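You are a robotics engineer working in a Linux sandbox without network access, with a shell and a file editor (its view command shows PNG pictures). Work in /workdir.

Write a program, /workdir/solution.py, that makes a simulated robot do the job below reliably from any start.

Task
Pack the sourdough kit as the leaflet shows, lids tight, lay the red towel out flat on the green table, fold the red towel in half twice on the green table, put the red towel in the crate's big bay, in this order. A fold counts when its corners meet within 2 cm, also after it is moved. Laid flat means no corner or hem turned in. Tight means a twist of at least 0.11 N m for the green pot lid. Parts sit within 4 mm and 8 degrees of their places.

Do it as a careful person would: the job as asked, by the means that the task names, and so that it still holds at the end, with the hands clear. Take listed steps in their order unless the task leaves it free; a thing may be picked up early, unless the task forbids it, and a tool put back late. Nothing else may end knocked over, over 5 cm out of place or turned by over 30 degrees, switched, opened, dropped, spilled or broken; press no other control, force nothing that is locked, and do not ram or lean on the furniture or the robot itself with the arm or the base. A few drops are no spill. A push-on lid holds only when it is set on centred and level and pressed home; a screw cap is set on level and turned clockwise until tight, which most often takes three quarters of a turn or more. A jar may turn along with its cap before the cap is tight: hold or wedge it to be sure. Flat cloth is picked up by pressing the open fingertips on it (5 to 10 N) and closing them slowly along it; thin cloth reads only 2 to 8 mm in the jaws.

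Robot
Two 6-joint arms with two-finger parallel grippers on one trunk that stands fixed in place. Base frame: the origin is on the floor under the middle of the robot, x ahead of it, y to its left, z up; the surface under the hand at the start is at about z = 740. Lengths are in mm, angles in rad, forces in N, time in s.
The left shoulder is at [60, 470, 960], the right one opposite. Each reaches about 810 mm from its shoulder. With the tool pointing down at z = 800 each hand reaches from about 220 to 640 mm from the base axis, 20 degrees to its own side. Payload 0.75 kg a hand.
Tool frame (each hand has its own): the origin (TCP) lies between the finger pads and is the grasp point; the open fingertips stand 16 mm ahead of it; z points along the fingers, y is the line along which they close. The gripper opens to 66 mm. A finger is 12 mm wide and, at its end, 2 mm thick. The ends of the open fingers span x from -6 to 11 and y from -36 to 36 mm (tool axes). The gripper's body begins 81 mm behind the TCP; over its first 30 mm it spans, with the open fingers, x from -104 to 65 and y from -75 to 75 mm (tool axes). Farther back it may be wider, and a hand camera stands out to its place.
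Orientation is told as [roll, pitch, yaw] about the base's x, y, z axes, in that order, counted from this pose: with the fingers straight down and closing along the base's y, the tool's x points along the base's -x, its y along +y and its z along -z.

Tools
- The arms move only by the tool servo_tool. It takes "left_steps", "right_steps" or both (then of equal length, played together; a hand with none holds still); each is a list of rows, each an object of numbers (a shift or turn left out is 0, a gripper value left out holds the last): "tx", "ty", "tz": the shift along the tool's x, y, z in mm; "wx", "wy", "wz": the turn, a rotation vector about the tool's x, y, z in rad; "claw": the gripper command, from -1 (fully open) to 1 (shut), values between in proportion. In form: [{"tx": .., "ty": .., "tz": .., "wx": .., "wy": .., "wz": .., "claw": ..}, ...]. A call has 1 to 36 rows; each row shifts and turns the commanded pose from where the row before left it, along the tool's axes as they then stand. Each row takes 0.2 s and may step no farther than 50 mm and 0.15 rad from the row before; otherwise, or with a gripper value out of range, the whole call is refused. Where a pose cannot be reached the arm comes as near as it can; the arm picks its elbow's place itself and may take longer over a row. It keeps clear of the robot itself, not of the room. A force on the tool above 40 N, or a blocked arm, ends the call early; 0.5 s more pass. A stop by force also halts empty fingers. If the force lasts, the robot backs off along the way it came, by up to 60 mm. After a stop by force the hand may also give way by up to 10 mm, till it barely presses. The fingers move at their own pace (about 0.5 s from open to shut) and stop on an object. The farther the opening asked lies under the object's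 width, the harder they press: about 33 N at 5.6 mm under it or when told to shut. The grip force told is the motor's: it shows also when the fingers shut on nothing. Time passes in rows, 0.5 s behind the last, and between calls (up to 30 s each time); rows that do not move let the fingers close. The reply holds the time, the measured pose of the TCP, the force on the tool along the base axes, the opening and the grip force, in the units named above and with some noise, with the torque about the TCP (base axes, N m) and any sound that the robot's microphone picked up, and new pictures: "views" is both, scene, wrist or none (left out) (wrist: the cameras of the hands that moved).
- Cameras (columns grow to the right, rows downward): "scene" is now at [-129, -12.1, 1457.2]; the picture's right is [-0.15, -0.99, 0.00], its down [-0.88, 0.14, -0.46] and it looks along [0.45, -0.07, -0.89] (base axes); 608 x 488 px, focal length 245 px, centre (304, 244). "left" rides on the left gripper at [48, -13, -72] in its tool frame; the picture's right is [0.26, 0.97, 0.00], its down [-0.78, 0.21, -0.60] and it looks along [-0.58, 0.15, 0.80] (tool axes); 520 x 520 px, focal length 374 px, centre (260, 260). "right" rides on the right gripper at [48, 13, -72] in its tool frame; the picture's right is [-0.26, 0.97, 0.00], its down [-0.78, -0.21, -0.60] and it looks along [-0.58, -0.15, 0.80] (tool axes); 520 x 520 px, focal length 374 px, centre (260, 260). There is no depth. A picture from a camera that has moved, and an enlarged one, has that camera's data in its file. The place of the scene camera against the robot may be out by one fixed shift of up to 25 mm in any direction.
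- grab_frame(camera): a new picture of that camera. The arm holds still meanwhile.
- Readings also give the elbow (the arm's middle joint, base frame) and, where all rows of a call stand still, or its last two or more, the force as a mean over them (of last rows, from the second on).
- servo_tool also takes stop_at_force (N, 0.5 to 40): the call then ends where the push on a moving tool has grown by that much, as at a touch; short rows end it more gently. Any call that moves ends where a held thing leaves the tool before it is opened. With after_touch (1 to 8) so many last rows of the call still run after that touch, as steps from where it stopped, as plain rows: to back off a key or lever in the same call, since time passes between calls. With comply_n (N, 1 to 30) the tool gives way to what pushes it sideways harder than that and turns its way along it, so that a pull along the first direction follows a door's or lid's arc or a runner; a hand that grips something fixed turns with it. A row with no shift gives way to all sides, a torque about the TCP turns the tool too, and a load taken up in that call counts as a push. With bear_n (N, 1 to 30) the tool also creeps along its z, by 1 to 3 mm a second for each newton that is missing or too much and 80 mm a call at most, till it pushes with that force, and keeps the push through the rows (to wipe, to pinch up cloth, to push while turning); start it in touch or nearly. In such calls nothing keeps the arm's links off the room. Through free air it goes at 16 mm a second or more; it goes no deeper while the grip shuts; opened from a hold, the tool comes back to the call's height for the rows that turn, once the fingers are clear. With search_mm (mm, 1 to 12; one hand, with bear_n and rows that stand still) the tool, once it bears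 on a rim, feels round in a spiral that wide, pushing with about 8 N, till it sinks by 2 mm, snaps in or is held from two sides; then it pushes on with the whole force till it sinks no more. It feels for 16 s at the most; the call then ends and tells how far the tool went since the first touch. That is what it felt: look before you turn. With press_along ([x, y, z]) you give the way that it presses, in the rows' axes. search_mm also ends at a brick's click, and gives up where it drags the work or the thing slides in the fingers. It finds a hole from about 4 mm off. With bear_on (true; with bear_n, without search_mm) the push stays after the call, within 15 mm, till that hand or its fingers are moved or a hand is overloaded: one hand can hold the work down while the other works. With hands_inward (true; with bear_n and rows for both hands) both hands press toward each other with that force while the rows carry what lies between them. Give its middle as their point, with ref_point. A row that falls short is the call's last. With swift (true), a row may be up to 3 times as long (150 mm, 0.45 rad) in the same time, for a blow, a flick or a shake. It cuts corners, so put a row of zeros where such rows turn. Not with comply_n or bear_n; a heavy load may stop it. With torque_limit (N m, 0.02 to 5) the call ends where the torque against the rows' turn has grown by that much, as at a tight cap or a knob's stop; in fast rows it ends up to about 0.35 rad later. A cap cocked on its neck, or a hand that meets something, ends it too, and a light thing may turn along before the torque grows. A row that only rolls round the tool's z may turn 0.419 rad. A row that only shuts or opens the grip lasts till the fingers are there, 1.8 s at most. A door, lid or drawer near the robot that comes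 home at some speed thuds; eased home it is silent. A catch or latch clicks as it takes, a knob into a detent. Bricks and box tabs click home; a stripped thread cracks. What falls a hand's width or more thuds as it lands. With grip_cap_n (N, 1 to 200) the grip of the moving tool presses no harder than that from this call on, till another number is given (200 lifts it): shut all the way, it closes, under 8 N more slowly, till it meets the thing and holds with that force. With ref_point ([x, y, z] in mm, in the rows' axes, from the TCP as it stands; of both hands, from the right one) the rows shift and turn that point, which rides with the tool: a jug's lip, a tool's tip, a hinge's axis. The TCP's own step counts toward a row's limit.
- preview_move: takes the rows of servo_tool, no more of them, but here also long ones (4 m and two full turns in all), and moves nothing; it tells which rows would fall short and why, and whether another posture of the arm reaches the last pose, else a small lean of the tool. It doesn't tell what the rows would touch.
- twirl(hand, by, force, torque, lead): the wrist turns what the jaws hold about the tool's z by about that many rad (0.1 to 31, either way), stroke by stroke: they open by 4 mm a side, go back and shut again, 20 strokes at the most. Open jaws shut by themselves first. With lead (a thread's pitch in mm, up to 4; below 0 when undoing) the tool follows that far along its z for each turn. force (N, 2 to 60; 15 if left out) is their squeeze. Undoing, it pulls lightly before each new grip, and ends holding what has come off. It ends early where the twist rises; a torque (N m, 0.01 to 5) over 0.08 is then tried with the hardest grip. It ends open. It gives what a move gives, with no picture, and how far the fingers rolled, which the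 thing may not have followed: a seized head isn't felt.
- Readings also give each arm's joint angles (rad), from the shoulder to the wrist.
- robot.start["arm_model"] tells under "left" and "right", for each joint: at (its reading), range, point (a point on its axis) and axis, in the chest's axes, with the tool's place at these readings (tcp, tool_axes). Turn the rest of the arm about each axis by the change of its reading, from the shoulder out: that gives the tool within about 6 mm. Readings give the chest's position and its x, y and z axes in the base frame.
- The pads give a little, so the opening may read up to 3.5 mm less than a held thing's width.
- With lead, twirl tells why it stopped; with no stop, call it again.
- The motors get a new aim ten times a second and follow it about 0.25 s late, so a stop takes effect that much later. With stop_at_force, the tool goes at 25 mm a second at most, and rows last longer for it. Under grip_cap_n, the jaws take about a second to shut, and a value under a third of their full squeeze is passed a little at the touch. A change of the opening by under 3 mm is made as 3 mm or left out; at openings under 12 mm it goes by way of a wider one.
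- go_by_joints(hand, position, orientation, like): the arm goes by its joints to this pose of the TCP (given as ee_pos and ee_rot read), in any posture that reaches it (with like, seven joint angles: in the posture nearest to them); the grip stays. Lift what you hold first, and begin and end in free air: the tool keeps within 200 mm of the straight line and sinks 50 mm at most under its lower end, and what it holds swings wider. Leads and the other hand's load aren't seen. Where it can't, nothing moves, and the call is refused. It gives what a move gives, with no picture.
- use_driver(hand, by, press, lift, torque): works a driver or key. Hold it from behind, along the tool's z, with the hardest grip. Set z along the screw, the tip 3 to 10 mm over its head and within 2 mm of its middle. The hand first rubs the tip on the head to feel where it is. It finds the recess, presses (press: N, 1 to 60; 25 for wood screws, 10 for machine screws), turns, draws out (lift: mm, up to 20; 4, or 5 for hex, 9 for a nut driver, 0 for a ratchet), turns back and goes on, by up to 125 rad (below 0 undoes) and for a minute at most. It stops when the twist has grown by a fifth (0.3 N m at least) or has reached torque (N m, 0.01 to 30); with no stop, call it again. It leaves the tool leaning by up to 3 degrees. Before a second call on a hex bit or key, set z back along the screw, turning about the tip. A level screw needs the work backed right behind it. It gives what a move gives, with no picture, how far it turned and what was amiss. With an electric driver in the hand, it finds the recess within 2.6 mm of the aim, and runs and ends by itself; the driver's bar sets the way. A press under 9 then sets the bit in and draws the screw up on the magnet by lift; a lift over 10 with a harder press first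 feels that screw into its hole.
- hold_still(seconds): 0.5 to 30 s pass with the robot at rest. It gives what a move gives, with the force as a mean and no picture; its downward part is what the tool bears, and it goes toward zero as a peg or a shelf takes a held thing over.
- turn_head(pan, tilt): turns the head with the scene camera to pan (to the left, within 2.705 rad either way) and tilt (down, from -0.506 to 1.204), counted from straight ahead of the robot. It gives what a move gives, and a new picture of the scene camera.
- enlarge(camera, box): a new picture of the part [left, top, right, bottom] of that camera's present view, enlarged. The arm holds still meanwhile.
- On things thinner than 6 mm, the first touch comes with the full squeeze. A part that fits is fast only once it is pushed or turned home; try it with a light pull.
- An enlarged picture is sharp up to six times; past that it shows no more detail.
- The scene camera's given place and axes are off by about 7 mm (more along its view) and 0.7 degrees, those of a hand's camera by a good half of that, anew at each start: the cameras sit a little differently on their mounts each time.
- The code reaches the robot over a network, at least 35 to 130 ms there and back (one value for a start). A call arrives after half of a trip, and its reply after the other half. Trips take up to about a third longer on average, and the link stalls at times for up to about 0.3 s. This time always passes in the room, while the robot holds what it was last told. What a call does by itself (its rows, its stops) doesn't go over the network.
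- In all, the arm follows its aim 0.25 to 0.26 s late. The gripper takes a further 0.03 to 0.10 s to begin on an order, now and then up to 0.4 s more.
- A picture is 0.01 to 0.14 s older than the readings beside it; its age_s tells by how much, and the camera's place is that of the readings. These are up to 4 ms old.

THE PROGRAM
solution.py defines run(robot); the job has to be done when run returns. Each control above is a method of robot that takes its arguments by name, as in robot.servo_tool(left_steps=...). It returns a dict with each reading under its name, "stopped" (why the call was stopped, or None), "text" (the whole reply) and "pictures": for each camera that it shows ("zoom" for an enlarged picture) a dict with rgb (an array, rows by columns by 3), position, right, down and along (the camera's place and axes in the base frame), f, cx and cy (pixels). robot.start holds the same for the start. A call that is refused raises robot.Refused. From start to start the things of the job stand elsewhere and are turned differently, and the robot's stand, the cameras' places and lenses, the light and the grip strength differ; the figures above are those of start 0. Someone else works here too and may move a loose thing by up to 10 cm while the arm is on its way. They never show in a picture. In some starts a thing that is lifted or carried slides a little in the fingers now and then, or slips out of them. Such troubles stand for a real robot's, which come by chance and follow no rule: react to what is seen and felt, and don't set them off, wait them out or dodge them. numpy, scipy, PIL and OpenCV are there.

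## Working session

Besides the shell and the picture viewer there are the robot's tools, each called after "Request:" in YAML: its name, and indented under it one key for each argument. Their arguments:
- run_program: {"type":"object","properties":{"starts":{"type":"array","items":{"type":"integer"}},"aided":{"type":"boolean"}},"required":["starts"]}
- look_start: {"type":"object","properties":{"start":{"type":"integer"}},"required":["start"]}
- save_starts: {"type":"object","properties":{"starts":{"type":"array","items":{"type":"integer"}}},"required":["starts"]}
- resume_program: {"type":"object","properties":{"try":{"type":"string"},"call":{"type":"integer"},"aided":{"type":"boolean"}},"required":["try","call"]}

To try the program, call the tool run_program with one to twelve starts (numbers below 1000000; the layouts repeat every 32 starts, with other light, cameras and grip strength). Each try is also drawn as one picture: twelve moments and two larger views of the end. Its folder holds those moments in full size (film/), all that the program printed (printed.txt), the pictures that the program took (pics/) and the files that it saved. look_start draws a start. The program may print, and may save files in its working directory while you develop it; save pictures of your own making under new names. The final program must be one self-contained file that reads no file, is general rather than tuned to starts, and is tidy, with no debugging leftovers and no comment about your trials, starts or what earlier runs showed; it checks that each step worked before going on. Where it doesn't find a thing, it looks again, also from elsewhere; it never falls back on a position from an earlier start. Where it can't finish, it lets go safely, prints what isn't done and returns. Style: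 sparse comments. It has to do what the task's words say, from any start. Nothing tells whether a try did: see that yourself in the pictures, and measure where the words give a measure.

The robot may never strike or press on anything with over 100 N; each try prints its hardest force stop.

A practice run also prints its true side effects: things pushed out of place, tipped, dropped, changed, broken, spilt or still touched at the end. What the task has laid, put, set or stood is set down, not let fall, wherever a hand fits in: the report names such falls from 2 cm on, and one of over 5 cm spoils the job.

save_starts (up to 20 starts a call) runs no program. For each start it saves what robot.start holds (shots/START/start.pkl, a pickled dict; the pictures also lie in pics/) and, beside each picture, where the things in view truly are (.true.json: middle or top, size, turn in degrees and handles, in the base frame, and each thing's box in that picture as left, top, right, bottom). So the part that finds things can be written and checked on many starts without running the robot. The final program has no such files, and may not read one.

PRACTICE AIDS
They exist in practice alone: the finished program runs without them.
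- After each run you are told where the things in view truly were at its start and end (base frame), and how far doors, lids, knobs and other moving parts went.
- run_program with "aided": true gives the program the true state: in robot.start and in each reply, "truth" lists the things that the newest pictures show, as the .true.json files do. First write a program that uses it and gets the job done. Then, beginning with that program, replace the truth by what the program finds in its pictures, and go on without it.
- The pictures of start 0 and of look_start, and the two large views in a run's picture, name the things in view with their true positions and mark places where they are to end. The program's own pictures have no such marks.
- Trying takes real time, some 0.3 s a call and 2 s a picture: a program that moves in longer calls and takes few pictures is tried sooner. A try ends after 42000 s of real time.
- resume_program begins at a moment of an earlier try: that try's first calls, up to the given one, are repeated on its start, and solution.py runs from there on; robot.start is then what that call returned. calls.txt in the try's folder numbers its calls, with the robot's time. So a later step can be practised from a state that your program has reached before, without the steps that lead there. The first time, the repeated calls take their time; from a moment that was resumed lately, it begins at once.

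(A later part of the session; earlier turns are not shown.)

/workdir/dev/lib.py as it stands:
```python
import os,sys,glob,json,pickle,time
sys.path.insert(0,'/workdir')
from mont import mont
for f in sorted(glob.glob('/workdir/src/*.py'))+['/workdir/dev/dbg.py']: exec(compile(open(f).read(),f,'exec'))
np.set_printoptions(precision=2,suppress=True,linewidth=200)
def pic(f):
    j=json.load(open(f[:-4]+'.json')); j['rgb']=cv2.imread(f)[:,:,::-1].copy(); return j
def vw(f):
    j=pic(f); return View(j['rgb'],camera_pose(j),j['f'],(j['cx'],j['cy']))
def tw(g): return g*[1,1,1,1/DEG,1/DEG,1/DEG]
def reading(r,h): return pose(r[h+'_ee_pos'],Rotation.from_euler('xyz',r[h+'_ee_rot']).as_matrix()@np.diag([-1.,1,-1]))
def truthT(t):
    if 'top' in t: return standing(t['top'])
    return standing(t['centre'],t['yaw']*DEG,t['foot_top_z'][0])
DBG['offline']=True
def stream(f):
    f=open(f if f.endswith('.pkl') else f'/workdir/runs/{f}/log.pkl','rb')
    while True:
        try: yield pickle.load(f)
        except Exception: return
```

```bash
cd /workdir && cat src/70_towel.py src/90_run.py; sed -n 1,260p src/75_fold.py
```

```text
# ---------------------------------------------------------------- seeing the towel

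LONG, SHORT = 393.0, 353.0
STRIPES = 34.0  # their distance from the long hems
NEAR, FAR = 1, -1
Tip = collections.namedtuple('Tip', 'point out angle hem')


def quadrangle(points):
    """The near right, far right, far left and near left corner, from a line fitted to each side."""
    box = np.c_[cv2.boxPoints(cv2.minAreaRect(np.float32(points[:, :2]))), points[:4, 2]]
    box = box[np.argsort([bearing(corner - box.mean(0)) for corner in box])]
    lines = []
    for a, b in zip(np.roll(box, 1, 0), box):
        along, inward = unit(b - a), np.cross(Z, unit(b - a))
        s, depth = (points - a) @ along, (points - a) @ inward
        near = (np.abs(s / norm(b - a) - 0.5) < 0.38) & (depth < 0.4 * depth.max())
        slope, offset = stats.siegelslopes(depth[near], s[near]) if near.sum() > 20 else (0, 0)
        normal = inward - slope * along
        lines.append(np.r_[normal[:2], -offset - normal @ a])
    meets = np.cross(lines, np.roll(lines, -1, 0))
    return np.c_[meets[:, :2] / meets[:, 2:], box[:, 2]]


class Outline:
    """The towel's outline in a scene picture, cast on the plane at z, and its pointed places."""

    def __init__(self, view, z=TABLE + 2):
        self.red = red = morph(view.tint('red') > 0.5, cv2.MORPH_OPEN, 1)
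        pale = (view.tint('table') < 0.3) & (view.rgb[..., 1] > 0.9 * np.median(view.rgb[..., 1]))
        self.view, self.stripes = view, np.float32(pale & ~red & morph(red, cv2.MORPH_CLOSE, 14))
        patches = blobs(morph(red | (self.stripes > 0), cv2.MORPH_CLOSE, 4), 3000)
        if not patches:
            raise Trouble('the towel is not in view')
        pixels = max(cv2.findContours(np.uint8(patches[0]), cv2.RETR_EXTERNAL, cv2.CHAIN_APPROX_NONE)[0], key=len)
        points = ndimage.gaussian_filter1d(view.onto(pixels[:, 0], z), 1.5, axis=0, mode='wrap')
        run = np.r_[0, np.cumsum(norm(np.diff(points, axis=0), axis=1))]
        self.points = np.stack([np.interp(np.arange(0, run[-1], 2.0), run, column) for column in points.T], 1)
        self.area = cv2.contourArea(np.float32(self.points[:, :2])) / (LONG * SHORT)
        self.corners = quadrangle(self.points)
        self.sides = norm(self.corners - np.roll(self.corners, 1, 0), axis=1)  # near, right, far, left
        before, after = (unit(np.roll(self.points, 18 * way, 0) - np.roll(self.points, 3 * way, 0)) for way in (1, -1))
        angles = np.arctan2(np.cross(after, before)[:, 2], (before * after).sum(1)) % (2 * np.pi)
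        bulge = self.points - ndimage.gaussian_filter1d(self.points, 8, axis=0, mode='wrap')
        height = norm(bulge, axis=1) * (angles < 140 * DEG)
        peaks = (height > 2) & (height == ndimage.maximum_filter1d(height, 25, mode='wrap'))
        self.tips = [self.tip(k, -unit(before[k] + after[k]), angles[k]) for k in np.flatnonzero(peaks)]
        show_outline(view, self)  #DBG

    def tip(self, k, out, angle):
        """The stripes run beside the long hem, so they end in the other edge of a true corner."""
        inside = np.roll(self.points, -k, 0) - 9 * out
        before, after = (sample(self.stripes, self.view.project(inside[way * np.arange(4, 23)])).mean() for way in (-1, 1))
        is_corner = abs(before - after) > 0.15 and 60 * DEG < angle < 125 * DEG
        hem = spin(np.sign(before - after) * 135 * DEG * Z) @ out if is_corner else None
        return Tip(self.points[k] + 1.5 * out, out, angle, hem)

    def extreme(self, way):
        """The tip that sticks out farthest that way."""
        point = self.points[(self.points @ way).argmax()]
        close = self.points[norm(self.points - point, axis=1) < 45]
        return min([tip for tip in self.tips if norm(tip.point - point) < 25]
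                   + [Tip(point, unit(point - close.mean(0)), np.pi, None)], key=lambda tip: tip.angle)

    def trailing(self, arm):
        return self.extreme(unit([-1, 0.45 * arm.sign, 0]))

    def ends(self, edge):
        """The left and the right tip of the near or the far edge."""
        return [self.extreme(unit([-edge, side, 0])) for side in (1, -1)]

    def middles(self):
        """The places on the near, right, far and left side that lie halfway between the very tips of the corners."""
        before, after = (unit(self.corners - np.roll(self.corners, way, 0)) for way in (1, -1))
        tips = np.array([self.points[far > far.max() - 3].mean(0) for far in unit(before + after) @ self.points.T])
        halfway = (tips + np.roll(tips, 1, 0)) / 2
        edge = self.points[cKDTree(self.points).query(halfway, 21)[1]].mean(1)
        return edge + ((halfway - edge) * before).sum(1, keepdims=True) * before

    def has_moved(self, view):
        return (morph(view.tint('red') > 0.5, cv2.MORPH_OPEN, 2) & ~morph(self.red, cv2.MORPH_DILATE, 6)).sum() > 800

    def stripe_depths(self, left, right):
        """How far the stripes lie behind the edge between the two points, at places along it; 0 where none show."""
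        edge = self.points[cKDTree(self.points).query(np.linspace(left, right, 16)[1:-1])[1]]
        depths = np.arange(0, 80, 2.0)
        marks = sample(self.stripes, self.view.project(edge[:, None] + depths[:, None] * np.cross(unit(left - right), Z)))
        return (marks.sum(1) > 3) * (marks @ depths) / (marks.sum(1) + 1e-6)

    def hem(self, edge):
        """The length of that edge, and the depths of the stripes behind it."""
        left, right = (tip.point for tip in self.ends(edge)[::edge])
        return norm(left - right), self.stripe_depths(left, right)

    def lies_open(self):
        """Whether it is spread with a long hem toward the robot, turned in or not."""
        length, depths = self.hem(NEAR)
        return self.area > 0.55 and length > 0.7 * LONG and (depths > 0).mean() > 0.7

    def is_whole(self, edge):
        """Whether that edge is a long hem with both its corners."""
        length, depths = self.hem(edge)
        return (abs(length - LONG) < 18 and (np.abs(depths - STRIPES) < 9).mean() > 0.75
                and all(tip.angle < 120 * DEG for tip in self.ends(edge)))

    def flaw(self):
        """How far it strays from a four-sided shape."""
        sides = np.vstack([np.linspace(a, b, 30) for a, b in zip(np.roll(self.corners, 1, 0), self.corners)])
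        return cKDTree(self.points).query(sides)[0].max()

    def measures(self, width, depth, tolerance):
        return np.abs(self.sides - (width, depth, width, depth)).max() < tolerance

    def is_flat(self):
        return self.measures(LONG, SHORT, 16) and self.flaw() < 15 and self.is_whole(NEAR) and self.is_whole(FAR)
# ---------------------------------------------------------------- the job

def put_towel_away(scene, packer, folder):
    """Begins again with laying the towel out whenever a later step comes out wrong."""
    with contextlib.suppress(Trouble):
        packer.set_rest_aside()
        folder.hands.level()
    for tries_left in reversed(range(5)):
        try:
            packer.push_crate_aside()
            checkpoint(scene, 'aside')  #DBG
            folder.flatten()
            checkpoint(scene, 'flat')  #DBG
            folder.fold_lengthwise()
            checkpoint(scene, 'fold1')  #DBG
            folder.fold_across()
            checkpoint(scene, 'fold2')  #DBG
            scene.survey()
            packer.fetch_crate()
            checkpoint(scene, 'fetched')  #DBG
            return folder.stow()
        except Trouble:
            log('TOWEL TROUBLE', _sys.exc_info()[1])  #DBG
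            folder.hands.let_go(scene.rig.arms)
            scene.survey()
            if not tries_left:
                raise


def run(robot):
    rig = Rig(robot)
    scene = Scene(rig)
    packer, folder = Packer(rig, scene), Folder(rig, scene)
    undone = 'the kit is not packed, and the towel is not folded and put away'
    try:
        scene.survey()
        gauge(scene)  #DBG
        scene.calibrate()
        packer.pack()
        checkpoint(scene, 'packed')  #DBG
        undone = 'the towel is not folded and put away'
        put_towel_away(scene, packer, folder)
        print('Done: the kit is packed, and the folded towel lies in the bay.')
    except Trouble as trouble:
        print(f'Not done: {undone} ({trouble}).')
    try:
        packer.let_go()
        packer.put_rest_back()
    except Trouble as trouble:
        print(f'Not done: tidying up ({trouble}).')
# ---------------------------------------------------------------- handling the towel

GAPE = 50.0
ONE_LAYER, TWO_LAYERS = 0.8, 4.0  # the least widths of fresh pinches
Grasp = collections.namedtuple('Grasp', 'point way play')  # the fingers close along way, give or take play degrees


def tip_grasp(tip):
    """A pinch with the outer fingertip just inside the tip; at a true corner it closes across the long hem."""
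    if tip.hem is None:
        return Grasp(tip.point - (GAPE / 2 + 10) * tip.out, -tip.out, 40 if tip.angle < 75 * DEG else 90)
    side = -np.sqrt(2) * tip.out - tip.hem
    way = unit(side + 0.18 * tip.hem)
    return Grasp(tip.point + 14 * tip.hem + 6 * side + GAPE / 2 * way, way, 20)


def limb(arm, T):
    """Points of the hand and the forearm."""
    q = arm.joints(T)
    elbow = arm.shoulder + spin(q[0] * Z) @ spin(q[1] * Y) @ UPPER
    core = np.vstack([np.linspace(carry(T, -110 * Z), wrist(T), 4), np.linspace(wrist(T), elbow, 10)])
    return np.vstack([carry(T, hand_points(GAPE))] + [core + 35 * way for way in (X, Y, Z, -X, -Y, -Z)])


class Hands:
    """Pinches, carries and lets go of cloth."""

    def __init__(self, rig, scene):
        self.rig, self.scene = rig, scene
        self.holding = []  # the latest last

    def span(self):
        return norm(self.holding[0].tip - self.holding[-1].tip)

    def move(self, *legs, speed=210.0, rest=0):
        arrived = self.rig.go(*legs, speed=speed, rest=rest, touching=len(legs[0]) > 1)
        log('  moved', arrived, [(arm.side, arm.miss(T), arm.width, int(180 - tilt(T) / DEG), self.rig.reply[arm.side + '_ft_force']) for arm, T in legs[-1].items()])  #DBG
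        if not arrived:
            self.jaws(self.holding, [0])
        if any(arm.width < ONE_LAYER for arm in self.holding):
            raise Trouble('the towel slipped out of the fingers')
        if not arrived:
            self.rig.go(legs[-1], speed=speed / 2)

    def jaws(self, arms, widths, shifts=None):
        """Takes the fingers through the widths, briskly if the hands shift meanwhile; tells whether they got to the end."""
        rows = {arm: [{'claw': float(1 - 2 * width / OPEN)} for width in widths] for arm in arms}
        for arm, shift in (shifts or {}).items():
            path = [shifted(arm.aim, (k + 1) / len(widths) * shift) for k in range(len(widths))]
            for row, step in zip(rows[arm], arm.rows(path)):
                row.update(step)
        return self.rig.play(rows)

    def bear(self, poses, force):
        self.rig.follow({arm: arm.path(shifted(T, 8 * Z), 90) + arm.path(arm.pressing(force, T), 70, shifted(T, 8 * Z))
                         for arm, T in poses.items()}, touching=True)

    def approach(self, poses, gape):
        self.jaws(poses, [gape])
        Relief(self.scene, 'towel').travel({arm: shifted(T, 40 * Z) for arm, T in poses.items()}, 0)

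    def level(self):
        """Touches the table with each fingertip, to learn at which roll both bear alike."""
        relief, poses, heights = Relief(self.scene), {}, []
        for arm in self.rig.arms:
            spots = [pose([x, arm.sign * y, TABLE], downward(-arm.sign * 60 * DEG)) @ pose(-TIP)
                     for x in range(350, 540, 30) for y in range(120, 440, 30) if abs(arm.sign * y - self.scene.table.foot[1]) < 540]
            poses[arm] = min(spots, key=lambda T: relief.cost(arm, shifted(T, Z), hand_points(OPEN)))
        self.jaws(poses, [OPEN])
        relief.travel({arm: shifted(T, 20 * Z) for arm, T in poses.items()}, 0)
        for side in (1, -1):
            tip = TIP + side * (OPEN / 2 + 2) * Y
            self.bear({arm: T @ pose(tip, spin(side * 3 * DEG * X)) @ pose(-tip) for arm, T in poses.items()}, 9)
            heights.append([carry(arm.tool, tip)[2] for arm in poses])
        for arm, roll in zip(poses, np.subtract(*heights) / (OPEN + 4)):
            log('level', arm.side, '%.2f' % (roll / DEG), heights, arm.tip)  #DBG
            arm.correct_roll(roll * (abs(roll) < 1.5 * DEG))
        self.withdraw(poses, [130 * Z])

    def gather(self, poses, ways, gape, force):
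        """The outer fingertips gather the cloth along the ways, or with no way both do, slowly."""
        shut = {arm: shifted(T, gape / 2 * ways[arm]) for arm, T in poses.items()}
        for _ in range(3):
            shifts = {arm: gape / 2 * ways[arm] for arm in poses if ways[arm].any()}
            self.bear({arm: shifted(T, -shifts.get(arm, 0)) for arm, T in shut.items()}, force)
            if self.jaws(poses, np.linspace(gape, 0, 2 + int(gape / (5 if shifts else 9)))[1:], shifts):
                break
            gape = max(arm.width for arm in poses)
        else:
            self.jaws(poses, [0])
        for arm, T in shut.items(): log('pinch', arm.side, carry(T, TIP), 'lean %.0f' % (180 - tilt(T) / DEG), arm.miss(T), arm.width, gape, force)  #DBG
        return shut

    def pinch(self, poses, ways, gape=GAPE, doubled=None):
        """Tells whether all hands caught cloth. The hand doubled must catch two layers, which takes a firmer push."""
        shut = self.gather(poses, ways, gape, 18 if doubled else 9)
        for force in (22, 25):
            if doubled and doubled.width < TWO_LAYERS:
                self.jaws([doubled], np.linspace(12, gape, 4))
                self.gather({doubled: poses[doubled]}, ways, gape, force)
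        caught = all(arm.width > (0.8 * TWO_LAYERS if arm is doubled else ONE_LAYER) for arm in poses)
        self.rig.go({arm: shifted(T, 12 * Z) for arm, T in shut.items()}, speed=50)
        self.holding += poses
        return caught

    def smooth_out(self, poses, ways, gape=GAPE):
        """Opens the fingers while they bear down, the outer ones against the ways, which spreads the pleats again."""
        self.bear(poses, 6)
        self.jaws(poses, np.linspace(12, gape, 6), {arm: -(gape / 2 + 4) * way for arm, way in ways.items()})
        log('  smoothed', [(arm.side, arm.miss(T), arm.width) for arm, T in poses.items()])  #DBG
        self.withdraw(poses)

    def slip_off(self, way, by=18):
        """The leading fingers open a little, and the others tip the pleat over that way."""
        self.jaws(self.holding, (12, 16, 16), {arm: 5 * way for arm in self.holding})
        self.withdraw(self.holding, (9 * Z, by * way + 10 * Z, by * way + 45 * Z))

    def plough(self, arm, start, end):
        """Draws the shut fingertips over the ground."""
        self.rig.go({arm: shifted(start, 35 * Z)})
        self.bear({arm: start}, 3)
        self.rig.follow({arm: arm.path(arm.pressing(3, end), 35, arm.aim)}, touching=True)
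        log('  ploughed', arm.side, carry(start, TIP), carry(end, TIP), arm.miss(end), self.rig.reply[arm.side + '_ft_force']); snap(self.rig, 'ploughed', [arm.side])  #DBG
        back = 7 * unit(carry(start, TIP) - carry(end, TIP))
        self.rig.go({arm: shifted(end, back + 3 * Z)}, {arm: shifted(end, back + 40 * Z)})

    def let_go(self, arms):
        """Lowers what these hands hold, and opens them there."""
        relief, goals = Relief(self.scene, 'towel'), {}
        for arm in set(arms) & set(self.holding):
            room = -relief.depths(carry(arm.tool, hand_points(GAPE)))[2]
            if room > 30:
                goals[arm] = reaching(arm, arm.tip - (room - 15) * Z, arm.tool[:3, :3])
        if goals:
            self.rig.go(goals)
        self.jaws(arms, [GAPE])
        self.withdraw(arms)

    def withdraw(self, arms, steps=(20 * Z,)):
        self.holding = [arm for arm in self.holding if arm not in arms]
        legs = [{arm: shifted(arm.tool, step) for arm in arms} for step in steps]
        self.rig.go(*legs, {arm: T @ pose(-40 * Z) for arm, T in legs[-1].items()}, speed=130)
        self.rig.park(arms)

    def recover(self):
        """Takes away the hands that hold nothing."""
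        self.holding = [arm for arm in self.holding if arm.width > ONE_LAYER]
        empty = [arm for arm in self.rig.arms if arm not in self.holding]
        if empty:
            self.let_go(empty)


class Drape:
    """The towel as both hands hold it on a line, with cloth that long hanging from them.

    The line is given by its middle and by the bearing across it, away from the robot."""

    def __init__(self, hands, length, edge=0, doubled=None):
        self.hands, self.arms, self.doubled = hands, hands.rig.arms, doubled
        self.length, self.drop, self.edge = length, length + 12, edge
        self.middle = self.angle = self.span = None

    def poses(self, middle, angle, wider=0):
        along = heading(angle + np.pi / 2)
        return {arm: self.hand(arm, middle + arm.sign * (self.span / 2 + wider) * along, middle, angle) for arm in self.arms}

    def hand(self, arm, point, middle, angle):
        """Close together the hands lean apart, the far-reaching one more. Low down the fingertips stay level."""
        lean = np.interp(self.span, (170, 290), (1, 0)) * (26 - arm.sign * np.clip(middle[1] / 20, -9, 9))
        yaw = angle - arm.sign * np.pi / 2
        R = spin(5 * DEG * self.edge * heading(angle - np.pi / 2)) @ downward(yaw, lean * DEG)
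        if point[2] > TABLE + 45:
            return reaching(arm, point, R)
        return reaching(arm, point, R, 0, yaw + np.pi * (np.cos(yaw - arm.radial(point)) < 0), 0.88)

    def ways(self):
        return {arm: self.edge * heading(self.angle) for arm in self.arms}

    def approach(self, left, right):
        self.middle, self.span = np.r_[(left + right)[:2] / 2, TABLE + 2], max(norm(left - right), 130)
        self.angle = bearing(np.cross(left - right, Z))
        self.hands.approach(self.poses(self.middle + 30 * Z, self.angle, 30 * (self.span < 250)), GAPE)

    def pick_up(self):
        poses, ways = self.poses(self.middle, self.angle), self.ways()
        self.hands.move({arm: shifted(T, 35 * Z) for arm, T in poses.items()}, speed=120)
        held = self.hands.pinch(poses, ways, GAPE, self.doubled)
        left, right = (carry(poses[arm], TIP) + GAPE / 2 * ways[arm] for arm in self.arms)
        self.middle, self.span = (left + right) / 2 + 12 * Z, norm(left - right)
        if held:
            self.span *= 1.022
            self.sweep(self.middle, self.angle, *[(0.3 * z * self.edge, z) for z in (70, self.drop + 40)])
        else:
            self.smooth_out()
        return held

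    def sweep(self, origin, angle, *offsets, speed=150, rest=0):
        """Takes the line through places given by how far they lie behind and above the origin."""
        legs = []
        for behind, above in offsets:
            middle = origin + behind * heading(angle) + above * Z
            count = int(max(norm(middle - self.middle) / (0.2 * speed), abs(angle - self.angle) / 0.09)) + 2
            legs += list(map(self.poses, np.linspace(self.middle, middle, count), np.linspace(self.angle, angle, count)))[1:]
            self.middle, self.angle = middle, angle
        self.hands.move(*legs, speed=240, rest=rest)

    def comb(self):
        """Draws the hanging cloth over the edge of the plate, so that all its hems curl away from the robot."""
        drop, back = self.drop, 10 * np.sqrt(self.drop - 25)
        snap(self.hands.rig, 'lifted')  #DBG
        self.sweep(np.array([PLATE[0], 0, PLATE[1]]), 0, (50, drop - 55), (-back, drop - 50), (20 - back, drop + 15), (90, drop + 15))

    def lay(self, end, angle, lead, edge=NEAR):
        """Lays the cloth down toward the end, where that edge is to be.

        It lands too far off by lead and is drawn up low over the ground, which makes all its layers taut."""
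        drop = self.drop
        landing = [(drop - 22, drop + 55), (drop, drop + 40), (drop, drop + 7), (drop - 55, drop - 25),
                   (.45 * drop - 5, .63 * drop), (.18 * drop - 5, .33 * drop), (10, 24), (-2, 8), (-lead, 7)]
        landing = np.add(landing, (lead, 0)) * (edge, 1)
        self.sweep(end, angle, landing[0])
        self.sweep(end, angle, *landing[1:3], speed=100, rest=2)
        snap(self.hands.rig, 'hung')  #DBG
        self.sweep(end, angle, *landing[3:], speed=120)
        snap(self.hands.rig, 'laid')  #DBG

    def smooth_out(self):
        self.span -= 4
        self.hands.smooth_out(self.poses(np.r_[self.middle[:2], TABLE + 2], self.angle), self.ways())


class Sheet(Drape):
    """The open towel, held by the corners of its near or its far edge. Far out the hands lean off the leaflet."""

    def hand(self, arm, point, middle, angle):
        yaw = angle + arm.sign * self.edge * 45 * DEG
        return reaching(arm, point, downward(yaw), np.interp(point[0], (430, 520), (0, 22)), yaw if self.edge == FAR else None)

    def ways(self):
        return {arm: self.edge * heading(self.angle - arm.sign * self.edge * 45 * DEG) for arm in self.arms}


class Folder:
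    """Works in a lane of the table to the left of the crate; its origin is the middle of the flat towel's near hem."""

    def __init__(self, rig, scene):
        self.rig, self.scene, self.hands = rig, scene, Hands(rig, scene)
        self.rounds = iter(range(36))

    @property
    def origin(self):
        crate = carry(self.scene.crate.T, CRATE_CORNERS)[:, 1].max()
        return np.array([max(self.scene.table.foot[0] - 340, 268), np.clip(crate + 245, 30, 120), TABLE])

    def picture(self):
        lane = self.origin + [[-25, -400, 0], [-25, 400, 0], [480, 0, 0]]
        return self.rig.overview(np.vstack([lane, GRID[self.scene.towel > 0]]), 1040)

    def look(self, height=2):
        return Outline(self.picture(), TABLE + height)
```

```bash
cd /workdir && sed -n 260,520p src/75_fold.py; cat dev/ident.py dev/x2.py
```

```text
        return Outline(self.picture(), TABLE + height)

    def pinching(self, arm, grasp, relief):
        """The cost and the tool pose of the best way to make that pinch."""
        others = [cKDTree(limb(other, other.tool)) for other in self.hands.holding if other is not arm]
        options = []
        for half, off in itertools.product((-90, 90), range(-grasp.play, grasp.play + 1, 10)):
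            yaw = bearing(grasp.way) + (half + off) * DEG
            for least in (0, 14, 28):
                T = reaching(arm, grasp.point, downward(yaw), least, yaw)
                cost = relief.cost(arm, shifted(T, 6 * Z), hand_points(GAPE), 35) / 3 + abs(off) + (180 - tilt(T) / DEG) / 2
                cramped = any(arm.strain(shifted(T, side * OPEN / 2 * T[:3, 1] - 12 * Z)) > 0.95 for side in (1, -1))
                if cost < np.inf and not cramped and all(other.query(limb(arm, T))[0].min() > 20 for other in others):
                    options.append((cost + 15 * abs(wrap(yaw - arm.radial(grasp.point))), T))
                    break
        return min(options, key=first, default=(np.inf, None))

    def pinch(self, plan):
        """Pinches the towel where plan(outline) says, farther in after each miss."""
        relief = Relief(self.scene, 'towel')
        for gape in (GAPE, GAPE + 8, OPEN):
            poses, ways = {}, {}
            for arm, grasp in plan(self.look()).items():
                point = grasp.point + 0.7 * (gape - GAPE) * grasp.way
                cost, poses[arm] = self.pinching(arm, grasp._replace(point=point), relief)
                if cost == np.inf:
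                    raise Trouble('the towel cannot be reached')
                ways[arm] = poses[arm][:3, 1] * np.sign(poses[arm][:3, 1] @ grasp.way)
            self.hands.approach(poses, gape)
            if self.hands.pinch(poses, ways, gape):
                return
            self.hands.let_go(poses)
        raise Trouble('the fingers miss the towel')

    def first_grip(self, outline):
        """The handiest tip."""
        relief = Relief(self.scene, 'towel')
        tips = sorted(outline.tips, key=lambda tip: tip.angle)[:3]
        tips += [outline.extreme(way)._replace(angle=np.pi, hem=None) for way in (Y, -Y, -X)]
        tips += [Tip(outline.points.mean(0) - 35 * X, -X, 2 * np.pi, None)]
        _, arm, tip = min(((self.pinching(arm, tip_grasp(tip), relief)[0] / 3 + tip.angle / DEG + 30 * (tip.hem is None)
                            + 100 * (tip.point[0] < 265), arm, tip) for arm in self.rig.arms for tip in tips), key=first)
        return {arm: tip_grasp(tip)}

    def regrip(self, outline):
        """A hand takes the trailing corner on its side: the free hand, or else the one with the older grip.

        Where the towel hangs by a diagonal, that hand holds on toward which the corner's long hem runs."""
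        holding = self.hands.holding
        arm, keeper = sorted(self.rig.arms, key=lambda arm: arm is holding[-1])
        if arm in holding:
            if outline.lies_open():
                return self.hands.let_go(self.rig.arms)
            if self.hands.span() > LONG:
                hems = {arm: outline.trailing(arm).hem for arm in (arm, keeper)}
                arm = next((arm for arm, hem in hems.items() if hem is not None and hem[1] * arm.sign < 0), arm)
            self.hands.let_go([arm])
            if outline.area < 0.38:
                return
        self.pinch(lambda outline: {arm: tip_grasp(outline.trailing(arm))})

    def hanging(self, x, ys, z, least=0):
        return {arm: reaching(arm, np.array([x, y, TABLE + max(z, 15)]), downward(-arm.sign * 50 * DEG), least)
                for arm, y in ys.items()}

    def stretch(self):
        """Moves the hands apart till the towel holds them back; returns their places across the lane."""
        middle, span = self.origin[1], max(self.hands.span(), 200)
        while span < 520:
            self.hands.move(self.hanging(430, {arm: middle + arm.sign * span / 2 for arm in self.rig.arms}, 420))
            if self.hands.span() < span - 8:
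                break
            span += 20
        log('span', span, self.hands.span())  #DBG
        return {arm: middle + arm.sign * (self.hands.span() / 2 + 1) for arm in self.rig.arms}

    def hanging_length(self):
        outline, top = self.look(), self.hands.holding[0].tip
        eye, lowest = outline.view.eye, outline.extreme(-X).point
        bottom = eye + (lowest - eye) * (top[0] - 8 - eye[0]) / (lowest[0] - eye[0])
        log('length', top[2] - bottom[2], top)  #DBG
        return np.clip(top[2] - bottom[2], 150, 490)

    def trail(self):
        """Lets the towel hang and draws it away over the table, so that its lowest part trails toward the robot."""
        holding, self.scene.towel[:] = self.hands.holding, 0
        top = max(arm.tip[2] for arm in holding) + 60
        self.hands.move({arm: reaching(arm, np.r_[arm.tip[:2], top], arm.tool[:3, :3]) for arm in holding})
        if len(holding) == 1:
            lanes = [{holding[0]: holding[0].sign * y} for y in (70, 0, 0, 40, 130)]
            self.hands.move(self.hanging(390, lanes.pop(0), 540), rest=3)
        else:
            lanes = [self.stretch()] * 4
        length = self.hanging_length()
        self.hands.move(self.hanging(232, lanes[0], length + 35), rest=3)
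        self.hands.move(*[self.hanging(x, ys, length + z, 24)
                          for (x, z), ys in zip(((240, 15), (410, -65), (583, -290)), lanes[1:])], speed=160)

    def lift(self, drape, plan, height=2):
        """Lifts the towel by the two points that plan(outline, deeper) gives, farther in after each miss."""
        for deeper in (0, 2, 4, 6):
            outline = self.look(height)
            drape.approach(*plan(outline, deeper))
            if outline.has_moved(self.picture()):
                log('MOVED')  #DBG
                self.rig.park()
            elif drape.pick_up():
                return drape
        raise Trouble('the fingers miss the towel')

    def spread(self, outline, held, edge):
        """Lifts the towel by the corners of one edge and lays it out so that they form that or the other edge."""
        def plan(outline, deeper):
            left, right = (tip.point for tip in outline.ends(held))
            along = (26 + deeper) * unit(left - right)
            return np.array([left - along, right + along]) + held * np.cross(along, Z)

        depth = SHORT if held == edge else np.clip(outline.sides[1::2].max(), SHORT - 50, SHORT)
        drape = self.lift(Sheet(self.hands, depth - 44, held), plan)
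        if edge == NEAR:
            drape.comb()
        drape.lay(self.origin + (44 if edge == NEAR else depth - 44) * X, 0, 5, edge)
        if held == edge:
            drape.smooth_out()
        else:
            self.hands.slip_off(-edge * X)

    def iron(self, outline, corners, height=2):
        """Strokes flat a corner for each hand: the inner fingertip pins the cloth, the outer one skims over it."""
        relief, poses, ways = Relief(self.scene, 'towel'), {}, {}
        for arm, corner in zip(self.rig.arms, outline.corners[corners]):
            way = unit(outline.corners.mean(0) - corner)
            inside = np.clip(norm(outline.points - corner, axis=1).min() + 44, 56, 90)
            cost, T = self.pinching(arm, Grasp(corner + (inside - 35) * way, way, 30), relief)
            if cost < np.inf and all(norm(gap(T, other)[:3]) > 220 for other in poses.values()):
                ways[arm] = way = unit(T[:3, 1] * (T[:3, 1] @ way))
                poses[arm] = pose(corner + inside * way, spin(3 * DEG * np.cross(Z, way)) @ T[:3, :3]) @ pose(-TIP)
        if poses:
            self.hands.approach(poses, 0)
            self.hands.smooth_out(poses, ways, 62)
        return self.look(height)

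    def neaten(self, outline):
        """Lays the open towel out toward and away from the robot in turn; tells whether it got flat.

        A corner that ironing does not bring out is tucked under, so the towel is then turned over."""
        corners, turned = {NEAR: [3, 0], FAR: [2, 1]}, 0
        for landed in (NEAR, FAR) * 4:
            if not outline.is_whole(landed) or outline.measures(LONG, SHORT, 22):
                outline = self.iron(outline, corners[landed])
            if outline.is_whole(landed) and outline.measures(LONG, SHORT, 22):
                outline = self.iron(outline, corners[-landed])
            turned = 0 if outline.is_whole(landed) else turned + 1
            log('NEATEN', landed, outline.is_whole(landed), outline.is_whole(-landed), outline.is_flat())  #DBG
            held = -landed if turned else landed
            if outline.is_flat() or turned > 2 or outline.area < 0.55 or outline.hem(held)[0] < 0.73 * LONG:
                break
            self.spread(outline, held, landed)
            outline = self.look()
        return outline.is_flat()

    def flatten(self):
        for _ in self.rounds:
            try:
                outline = self.look()
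                if self.hands.holding:
                    self.regrip(outline)
                elif outline.lies_open() and self.neaten(outline):
                    return
                else:
                    self.pinch(self.first_grip)
            except Trouble as trouble:
                log('TROUBLE', trouble)  #DBG
                self.hands.recover()
                if not self.hands.holding:
                    self.scene.survey()
            while self.hands.holding:
                try:
                    self.trail()
                    break
                except Trouble as trouble:
                    log('TROUBLE', trouble)  #DBG
                    self.hands.let_go(sorted(self.hands.holding, key=lambda arm: arm.width)[:1])
        raise Trouble('the towel does not lie flat')

    def halve(self, drape, sides, margins, spine, angle, lead):
        """Lifts the towel by the middles of two sides, so that both halves hang, and lays them down together."""
        def plan(outline, deeper):
            left, right = outline.middles()[sides]
            along = unit(left - right)
            return np.array([left - (margins[0] + deeper) * along, right + margins[1] * along]) + 2.5 * np.cross(along, Z)

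        self.lift(drape, plan, 3).comb()
        drape.lay(spine + GAPE / 2 * heading(angle), angle, lead)
        self.hands.slip_off(-heading(angle))
        return self.look(4)

    def square(self, outline, angle, ground=TABLE, wall=np.inf):
        """Pushes the four layers back to a common line at either edge of the far left corner."""
        axes = spin(angle * Z)
        points = outline.view.onto(outline.view.project(outline.points), ground) @ axes
        far, left, _ = points[norm(outline.points - outline.corners[2], axis=1) < 75].max(0, initial=-np.inf)
        if far == -np.inf:
            raise Trouble('a corner of the folded towel is turned in')
        arm = min(self.rig.arms, key=lambda arm: norm(outline.corners[2] - arm.shoulder))
        yaw = angle - arm.sign * np.pi / 2

        def at(x, y, roll=0):
            return reaching(arm, axes @ (x, y, ground), spin(-roll * DEG * axes[:, 1]) @ downward(yaw), 0, yaw, 0.8)

        start = at(min(far + 9, wall - 7), left - 24, 20)
        self.hands.approach({arm: start}, 0)
        self.hands.plough(arm, start, at(far - 23, left - 24))
        self.hands.plough(arm, at(far - 38, left + 13), at(far - 38, left - 9))
        self.rig.park()
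        return self.look(ground - TABLE + 8)

    def fold_lengthwise(self):
        """Leaves the doubled towel aslant, so that each hand reaches the middle of one long side."""
        x = max(self.origin[0] + 65, 355)
        drape = Drape(self.hands, (SHORT - GAPE) / 2)
        outline = self.halve(drape, [3, 1], (18, 18), np.array([x, 1.3 * x - 376, TABLE]), 25 * DEG, 15)
        outline = self.iron(outline, [2, 1], 4)
        log('fold1', np.int32(outline.stripe_depths(*outline.corners[[1, 2]])))  #DBG
        if not outline.measures(LONG, SHORT / 2 - 2, 15):
            raise Trouble('the first fold is uneven')

    def fold_across(self):
        drape, angle = Drape(self.hands, (LONG - GAPE) / 2, doubled=self.rig.left), -15 * DEG
        outline = self.halve(drape, [2, 0], (24, 12), np.array([max(self.origin[0] + 15, 310), 145, TABLE]), angle, 40)
        if not self.square(self.iron(outline, [2], 8), angle).measures(SHORT / 2 - 5, LONG / 2 - 10, 28):
            raise Trouble('the second fold is uneven')

    def stow(self):
        """Takes the folded towel by the pleat of its last fold and draws it into the bay over the far wall."""
        def plan(outline, deeper):
            left, right = outline.corners[[3, 0]]
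            along = unit(left - right)
            return np.array([left - 26 * along, right + 16 * along]) + deeper * np.cross(along, Z)

        crate = self.scene.crate
        angle = bearing(crate.T[:3, 0])
        drape = self.lift(Drape(self.hands, (LONG - GAPE) / 2 - 4, NEAR), plan, 10)
        drape.lay(carry(crate.T, Crate.BAY - (76, 8, 0)), angle, 40)
        self.hands.slip_off(-heading(angle), 12)
        self.scene.survey()
        wall = carry(crate.T, Crate.BAY) @ crate.T[:3, 0] + 118
        outline = self.square(self.iron(self.look(10), [2], 12), bearing(crate.T[:3, 0]), TABLE + Crate.FLOOR, wall)
        inside = (np.abs(carry(inverse(crate.T), outline.points) - Crate.BAY) < 135).all()
        if not inside or not outline.measures(SHORT / 2 - 8, LONG / 2 - 18, 38):
            raise Trouble('the towel does not lie folded in the bay')
STARTS = {0: [276, 86, 1070, 399, -216, 1014, -129, -12, 1457, 2449], 1: [464, 369, 983, 349, -44, 1018, -120, 9, 1465, 2760], 2: [364, 205, 1012, 328, -131, 1007, -124, -3, 1461, 2277], 3: [286, 40, 1076, 364, -279, 1003, -117, -4, 1468, 2683], 4: [360, 211, 1012, 268, -109, 1061, -124, 2, 1461, 3103], 5: [352, 22, 950, 356, -361, 1075, -118, -12, 1467, 2854], 6: [362, 673, 1060, 366, -262, 1015, -97, 0, 1494, 2306], 7: [341, 88, 976, 431, -302, 1016, -126, -10, 1460, 2625], 8: [273, 98, 1052, 321, -148, 1007, -107, -12, 1480, 2462], 9: [345, 76, 986, 361, -208, 974, -99, -1, 1490, 2478], 10: [386, 229, 1038, 342, -86, 1009, -102, 14, 1486, 2717], 11: [463, 304, 974, 328, -130, 982, -105, 1, 1482, 2279], 12: [344, 79, 994, 315, -160, 1040, -124, 0, 1461, 3038], 13: [342, 87, 979, 352, -225, 1047, -102, 7, 1486, 2351], 14: [356, 218, 1011, 343, -79, 1014, -108, 1, 1478, 2718], 15: [395, 604, 939, 393, -444, 1049, -110, -17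, 1477, 2284], 16: [437, 310, 1022, 345, -68, 994, -104, 6, 1484, 2966], 17: [354, 221, 1026, 278, -76, 1057, -121, -8, 1464, 2345], 18: [311, 169, 1058, 329, -129, 1042, -101, -6, 1488, 2460], 19: [396, 275, 1057, 346, -62, 990, -112, 8, 1474, 2687], 20: [341, 91, 1030, 348, -230, 1018, -126, -9, 1460, 2306], 21: [348, 62, 1017, 470, -360, 1015, -116, -14, 1470, 2711], 22: [286, 40, 1057, 402, -298, 1053, -122, -8, 1462, 3007], 23: [265, 118, 1081, 373, -186, 996, -123, -5, 1462, 2447], 24: [408, 221, 993, 347, -55, 1012, -129, 7, 1457, 2292], 25: [353, 223, 1067, 347, -55, 983, -110, 6, 1475, 2681], 26: [418, 261, 979, 286, -23, 1074, -126, -2, 1459, 2288], 27: [347, 66, 1024, 404, -225, 997, -104, -16, 1485, 2374], 28: [328, 132, 1035, 270, -103, 1060, -101, -2, 1488, 2865], 29: [304, 740, 1062, 324, -140, 1045, -102, 4, 1486, 2436], 30: [328, 135, 1040, 332, -120, 1045, -110, -2, 1476, 3028], 31: [286, 44, 1074, 433, -404, 1079, -119, -13, 1466, 2389]}
def identify(s):
    v = list(s['left_ee_pos']) + list(s['right_ee_pos']) + list(s['pictures']['scene']['position']) + [10 * s['pictures']['scene']['f']]
    return min(STARTS, key=lambda i: norm(np.subtract(STARTS[i], v)))
class Cap(BaseException): pass
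_record = record
def record(*a):
    _record(*a)
    if _time.time() - DBG['t0'] > DBG.get('cap', 1e9): raise Cap
import traceback as _tb
def attempt(step):
    try: step(); return True
    except Exception: log('EXCEPTION', _tb.format_exc())
_take = Packer.take
def take(self, arm, part, hold):
    ok = _take(self, arm, part, hold)
    where, lean, side = DBG.get('drops', {}).get(part.name, (None,) * 3)
    if ok and where and side in ('', arm.side):
        del DBG['drops'][part.name]; s = self.scene
        at = {'table': arm.tip * (1, 1, 0) + TABLE * Z, 'free': next(self.free_spots(Relief(s, part), 60), pose(arm.tip * (1, 1, 0) + TABLE * Z))[:3, 3], 'towel': GRID[s.towel > 0].mean(0) + 30 * Z, 'bay': carry(s.crate.T, 20 * Y), 'deck': carry(s.crate.T, [35, -125, 40])}[where]
        T = reaching(arm, at + 95 * Z, downward(arm.radial(at)), min(180 - tilt(hold) / DEG + lean, 60))
        Relief(s, part).travel({arm: T})
        log('DROP', part.name, where, 'tilt %.0f' % (tilt(arm.tool @ arm.hold) / DEG))
        arm.grip(OPEN); arm.go(shifted(arm.tool, 30 * Z)); arm.grip(0); arm.check_load()
    return ok
Packer.take = take
DROPS = {0: {'brush': ('free', 50, ''), 'green pot': ('bay', 0, 'right'), 'yellow lid': ('table', 0, '')},
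         5: {'scraper': ('free', 0, ''), 'purple pot': ('free', 50, '')},
         13: {'yellow pot': ('towel', 0, ''), 'blue pot': ('deck', 0, 'right')},
         20: {'brush': ('bay', 50, 'right'), 'green pot': ('free', 50, '')}}
def run(robot):
    rig = Rig(robot); s = Scene(rig); p, f = Packer(rig, s), Folder(rig, s)
    n = identify(robot.start); DBG.update(cap=125 * 60, drops=DROPS.get(n, {}), gape=50.0 if n in (10, 24, 14, 5, 13) else 66.0); log('START', n, DBG['gape'])
    try:
        s.survey(); gauge(s); s.calibrate()
        if n in (1, 10, 19, 24, 25, 14): s.parts, s.pots, s.lids, p.set_rest_aside = [], [], [], lambda: None
        else:
            if not attempt(p.pack): attempt(p.let_go); s.parts = list(s.packed)
            log('PACKED', [t.name for t in s.packed], 'real %.0f' % (_time.time() - DBG['t0'])); checkpoint(s, 'packed')
        for k in range(3):
            log('TOWEL', attempt(lambda: put_towel_away(s, p, f)), 'real %.0f' % (_time.time() - DBG['t0']))
            if _time.time() - DBG['t0'] > DBG['cap'] - 1500: break
        attempt(p.put_rest_back)
    except Cap: log('CAP')
```

```bash
cd /workdir && cat dev/t41.py dev/t45.py both.sh; ls sv | head -60; cat dev/dbg.py | head -120
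```

```text
exec(open('/workdir/dev/lib.py').read())
def load(n):
    rgb,T,f,c,tb,cr,truth,g=pickle.load(open(f'/workdir/sv/{n}.pkl','rb')); v=View(rgb,T,f,c); s=Scene(None); s.table.T,s.crate.T=tb,cr; s.find_clutter(v)
    return s,v,{p:shifted(truthT(truth[TRUE_NAMES[p.name]]),g) for p in s.parts if TRUE_NAMES[p.name] in truth}
def have(): return sorted(int(os.path.basename(f)[:-4]) for f in glob.glob('/workdir/sv/*.pkl'))
if __name__=='__main__':
  out=[]; log=lambda *a:out.append(a[2])
  for n in map(int,sys.argv[1:]):
    if n not in have(): continue
    s,v,T=load(n); row=[]
    for p in s.parts[::-1]:
        s.find_part(v,p); e=999 if p.T is None else norm(p.foot-T[p][:3,3]) if p in T else -1
        row.append('%.2f'%out[-1][0]+('/%.2f'%out[-1][1] if len(out[-1])>1 else '')+('!%d'%e if e>5 else ''))
    print(n,*row)
# cache every find_part / best_place(crate) question of a run: sv/q_RUN_START.pk
import sys,pickle,cv2,numpy as np
from replay import *
run=sys.argv[1]
for start in map(int,sys.argv[2:]):
    Q=[]
    def hook(G):
        V=G['View']; init=V.__init__; S=G['Scene']; fp=S.find_part
        def i2(s,rgb,*a): init(s,rgb,*a); s.raw=rgb
        V.__init__=i2
        def f2(s,view,part,pixels=None,trust=.1):
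            if not hasattr(view,'q'):
                view.q=[]; Q.append(dict(n=G['DBG']['n'],png=cv2.imencode('.png',np.uint8(view.raw))[1],T=view.T,f=view.f,c=view.centre+.5,clear=cv2.imencode('.png',np.uint8(view.clear))[1],truth=dict(G['DBG']['truth']),gauge=G['DBG'].get('gauge'),towel=np.float16(s.towel),q=view.q))
            view.q.append(dict(part=part.name,pixels=pixels,trust=trust,things={t.name:(t.T,t.was_held) for t in [s.table,s.crate,s.rest]+s.parts},packed=[t.name for t in s.packed]))
            fp(s,view,part,pixels,trust)
        S.find_part=f2
        def stop(*a,**k): raise End
        G['checkpoint']=stop
        if start in (13,20):
            rec=G['record']; G['record']=lambda *a:(rec(*a),G['DBG']['n']>275 and stop())
    replay(run,start,hook); pickle.dump(Q,open(f'/workdir/sv/q_{run}_{start}.pk','wb')); print(start,len(Q),flush=True)
export OMP_NUM_THREADS=1 OPENBLAS_NUM_THREADS=1; (timeout 500 python3 $1 $(seq 0 15) > /tmp/a0.txt 2>&1 & timeout 500 python3 $1 $(seq 16 31) > /tmp/a1.txt 2>&1; wait); cat /tmp/a0.txt /tmp/a1.txt
0.pkl
1.pkl
10.pkl
11.pkl
13.pkl
14.pkl
15.pkl
19.pkl
2.pkl
20.pkl
22.pkl
24.pkl
25.pkl
3.pkl
31.pkl
4.pkl
5.pkl
8.pkl
chroma.pk
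q_028_0.pk
q_028_11.pk
q_028_13.pk
q_028_20.pk
q_028_31.pk
q_028_5.pk
def draw(view, things, others=(), scale=1):
    I = cv2.resize(np.uint8(view.rgb[..., ::-1] * (0.6 + 0.4 * view.clear[..., None])), None, fx=scale, fy=scale, interpolation=cv2.INTER_CUBIC)
    for t in things:
        if t.T is None: continue
        P, u, n = trace(view, t, others)
        if len(P) < 2: continue
        o, s = probe(view, t.tint, u, n, 2)
        for a, oo, ss in zip(u, o, s):
            cv2.circle(I, tuple(int(x) for x in ((a + .5) * scale - .5) * 16), 14, (255, 255, 0) if ss > .3 and abs(oo) < 1.5 else (0, 0, 255), -1, cv2.LINE_AA, 4)
    return I


import sys as _sys, pickle as _pickle, time as _time, os as _os
np.set_printoptions(precision=1, suppress=True, linewidth=220)
DBG = {'n': 0, 'truth': {}, 't': 0, 'out': None, 'log': None, 'offline': False, 't0': _time.time()}
TRUE_NAMES = {'crate': 'sourdough kit crate', 'green pot': 'starter pot', 'yellow pot': 'flour pot', 'purple pot': 'seed pot', 'blue pot': 'salt pot', 'brush': 'round flour brush',
              'scraper': 'small bowl scraper', 'green lid': 'green pot lid', 'yellow lid': 'yellow pot lid', 'purple lid': 'purple pot lid', 'blue lid': 'blue pot lid'}
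def tw(g): return g * [1, 1, 1, 1 / DEG, 1 / DEG, 1 / DEG]
def log(*a):
    if DBG['offline']: return print(*a)
    if DBG['out'] is None: DBG['out'] = open('out.txt', 'w', buffering=1)
    print(f"{DBG['n']} {DBG['t']:.0f}s", *a, file=DBG['out'])
def record(name, k, r):
    DBG['n'] += 1; DBG['t'] = r.get('time_s', DBG['t'])
    for t in r.get('truth') or []: DBG['truth'][t['name']] = t
    if DBG['offline']: return
    if DBG['log'] is None: DBG['log'] = open('log.pkl', 'wb')
    _pickle.dump((name, k, {a: b for a, b in r.items() if a != 'pictures'}, _time.time() - DBG['t0']), DBG['log']); DBG['log'].flush()
    odd = {a: b for a, b in r.items() if not a.startswith(('left_', 'right_', 'chest', 'head')) and 'joints allow' not in a and 'times; it has' not in a and a != 'taken' and not a.startswith(('stops so', 'stopped in')) and a not in ('pictures', 'text', 'truth', 'time_s') and b is not None}
    if odd: log('  !', name, odd)
def show(tag, view, things=(), others=()):
    if not DBG['offline']: cv2.imwrite(f"d{DBG['n']:04d}_{tag}.jpg", draw(view, things, others))
def truth(thing, raw=False):
    t = DBG['truth'].get(TRUE_NAMES.get(thing.name, thing.name))
    if raw: return log('  RAW', t)
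    if t and thing.T is not None:
        log('  TRUE', thing.name, t['centre'], 'tilt', t['tilt'], 'yaw', t['yaw'], 'est-true', thing.middle - t['centre'] - DBG.get('gauge', 0), 'tilt %.1f' % (tilt(thing.T) / DEG), 'yaw %.1f' % (bearing(thing.T[:3, 0]) / DEG), {k: v for k, v in t.items() if k not in ('name', 'centre', 'size', 'yaw', 'tilt', 'foot_top_z')})
def gauge(scene):
    t = DBG['truth'].get('green table')
    if t: DBG['gauge'] = scene.table.foot - t['top']; log('gauge', DBG['gauge'])
def seated(packer, part):
    t = DBG['truth'].get(TRUE_NAMES.get(part.name, part.name)); c = DBG['truth'].get('sourdough kit crate')
    if t and c:
        C = standing(c['centre'], bearing(packer.scene.crate.T[:3, 0]))
        log('  SEAT', part.name, np.array(t['centre']) - carry(C @ part.seat, part.height / 2 * Z), 'tilt', t['tilt'], 'yaw', t['yaw'], 'z', t['foot_top_z'], 'crate', c['centre'][:2], c['yaw'], 'F', packer.rig.reply['right_ft_force'])
def snap(rig, tag, cams=()):
    if DBG['offline']: return
    u = rig.head.project(np.array([470, 60, 830.]))
    rgb = rig.call('enlarge', camera='scene', box=[u[0] - 115, u[1] - 92, u[0] + 115, u[1] + 92])['pictures']['zoom']['rgb']
    cv2.imwrite(f"s{DBG['n']:04d}_{tag}.jpg", np.asarray(rgb)[..., ::-1])
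    cloth(tag)
    for c in cams:
        cv2.imwrite(f"s{DBG['n']:04d}_{tag}_{c}.jpg", np.asarray(rig.call('grab_frame', camera=c)['pictures'][c]['rgb'])[..., ::-1])
def cloth(tag=''):
    t = DBG['truth'].get('red towel')
    if t: log('  CLOTH', tag, np.int32(t['own_corners']).tolist(), t['lies_open'], t['top_z'], {k: v for k, v in t.items() if k not in ('name', 'centre', 'corners', 'own_corners', 'lies_open', 'top_z', 'box')})
def show_outline(view, o):
    if DBG['offline']: return
    I = np.uint8(view.rgb[..., ::-1]).copy()
    for p in view.project(o.points[::3]): cv2.circle(I, tuple(map(int, p)), 1, (255, 255, 0), -1)
    for t in o.tips:
        a, b = view.project(np.array([t.point, t.point + 25 * t.out]))
        cv2.line(I, tuple(map(int, a)), tuple(map(int, b)), (0, 255, 255), 2); cv2.putText(I, '%.0f' % (t.angle / DEG), tuple(map(int, b)), 0, .7, (0, 255, 255), 2)
        if t.hem is not None: cv2.line(I, tuple(map(int, a)), tuple(map(int, view.project(t.point + 45 * t.hem))), (255, 0, 0), 3)
    I = cv2.copyMakeBorder(I, 0, 0, 0, max(660 - I.shape[1], 0), 0)
    x = int(np.clip(view.project(o.points).mean(0)[0] - 330, 0, I.shape[1] - 660))
    cv2.imwrite(f"s{DBG['n']:04d}_look.jpg", I[:, x:x + 660])
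    log('  look', 'area %.3f flaw %.1f' % (o.area, o.flaw()), o.sides, np.int32(o.corners[:, :2]).tolist(), [(np.int32(t.point[:2]).tolist(), int(t.angle / DEG)) for t in o.tips]); cloth()
    _pickle.dump((cv2.imencode('.png', np.uint8(view.rgb + .5))[1], view.T, view.f, view.centre + .5, DBG['truth'].get('red towel'), DBG.get('gauge')), open(f"v{DBG['n']:04d}.pkl", 'wb'))
def checkpoint(scene, tag, **more):
    rig = scene.rig
    st = dict(arms=[{k: v for k, v in vars(a).items() if k not in ('rig', 'load')} for a in rig.arms], head=(rig.head.T, rig.head.f, rig.head.centre + .5, rig.head.size),
              things={t.name: t.T for t in [scene.table, scene.crate, scene.rest] + scene.parts}, packed=[t.name for t in scene.packed], towel=scene.towel, leaflet=scene.leaflet, more=more, gauge=DBG.get('gauge', 0))
    _pickle.dump(st, open(f"ck_{DBG['n']:04d}_{tag}.pkl", 'wb')); log('CHECKPOINT', tag)
def restore(robot):
    import base64, zlib
    S = _pickle.loads(zlib.decompress(base64.b64decode(STATE)))
    now = robot.hold_still(seconds=0.5)['time_s']; st = S[min(S, key=lambda t: abs(t + 0.7 - now))]; log('RESUME', st['more']['name'], now)
    rig = Rig.__new__(Rig); rig.robot, rig.reply, rig.sounds = robot, robot.start, ''
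    rig.arms = rig.left, rig.right = Arm.__new__(Arm), Arm.__new__(Arm)
    for a, d in zip(rig.arms, st['arms']): vars(a).update(d, rig=rig, load=None)
    T, f, c, size = st['head']; rig.head = View(np.zeros((size[1], size[0], 3)), T, f, c)
    rig.call('hold_still', seconds=0.5)
    s = Scene(rig)
    for t in [s.table, s.crate, s.rest] + s.parts: t.T = st['things'][t.name]
    s.packed = [t for t in s.parts if t.name in st['packed']]; s.towel, s.leaflet = st['towel'], st['leaflet']; DBG['gauge'] = st['gauge']
    return rig, s, st['more']
```

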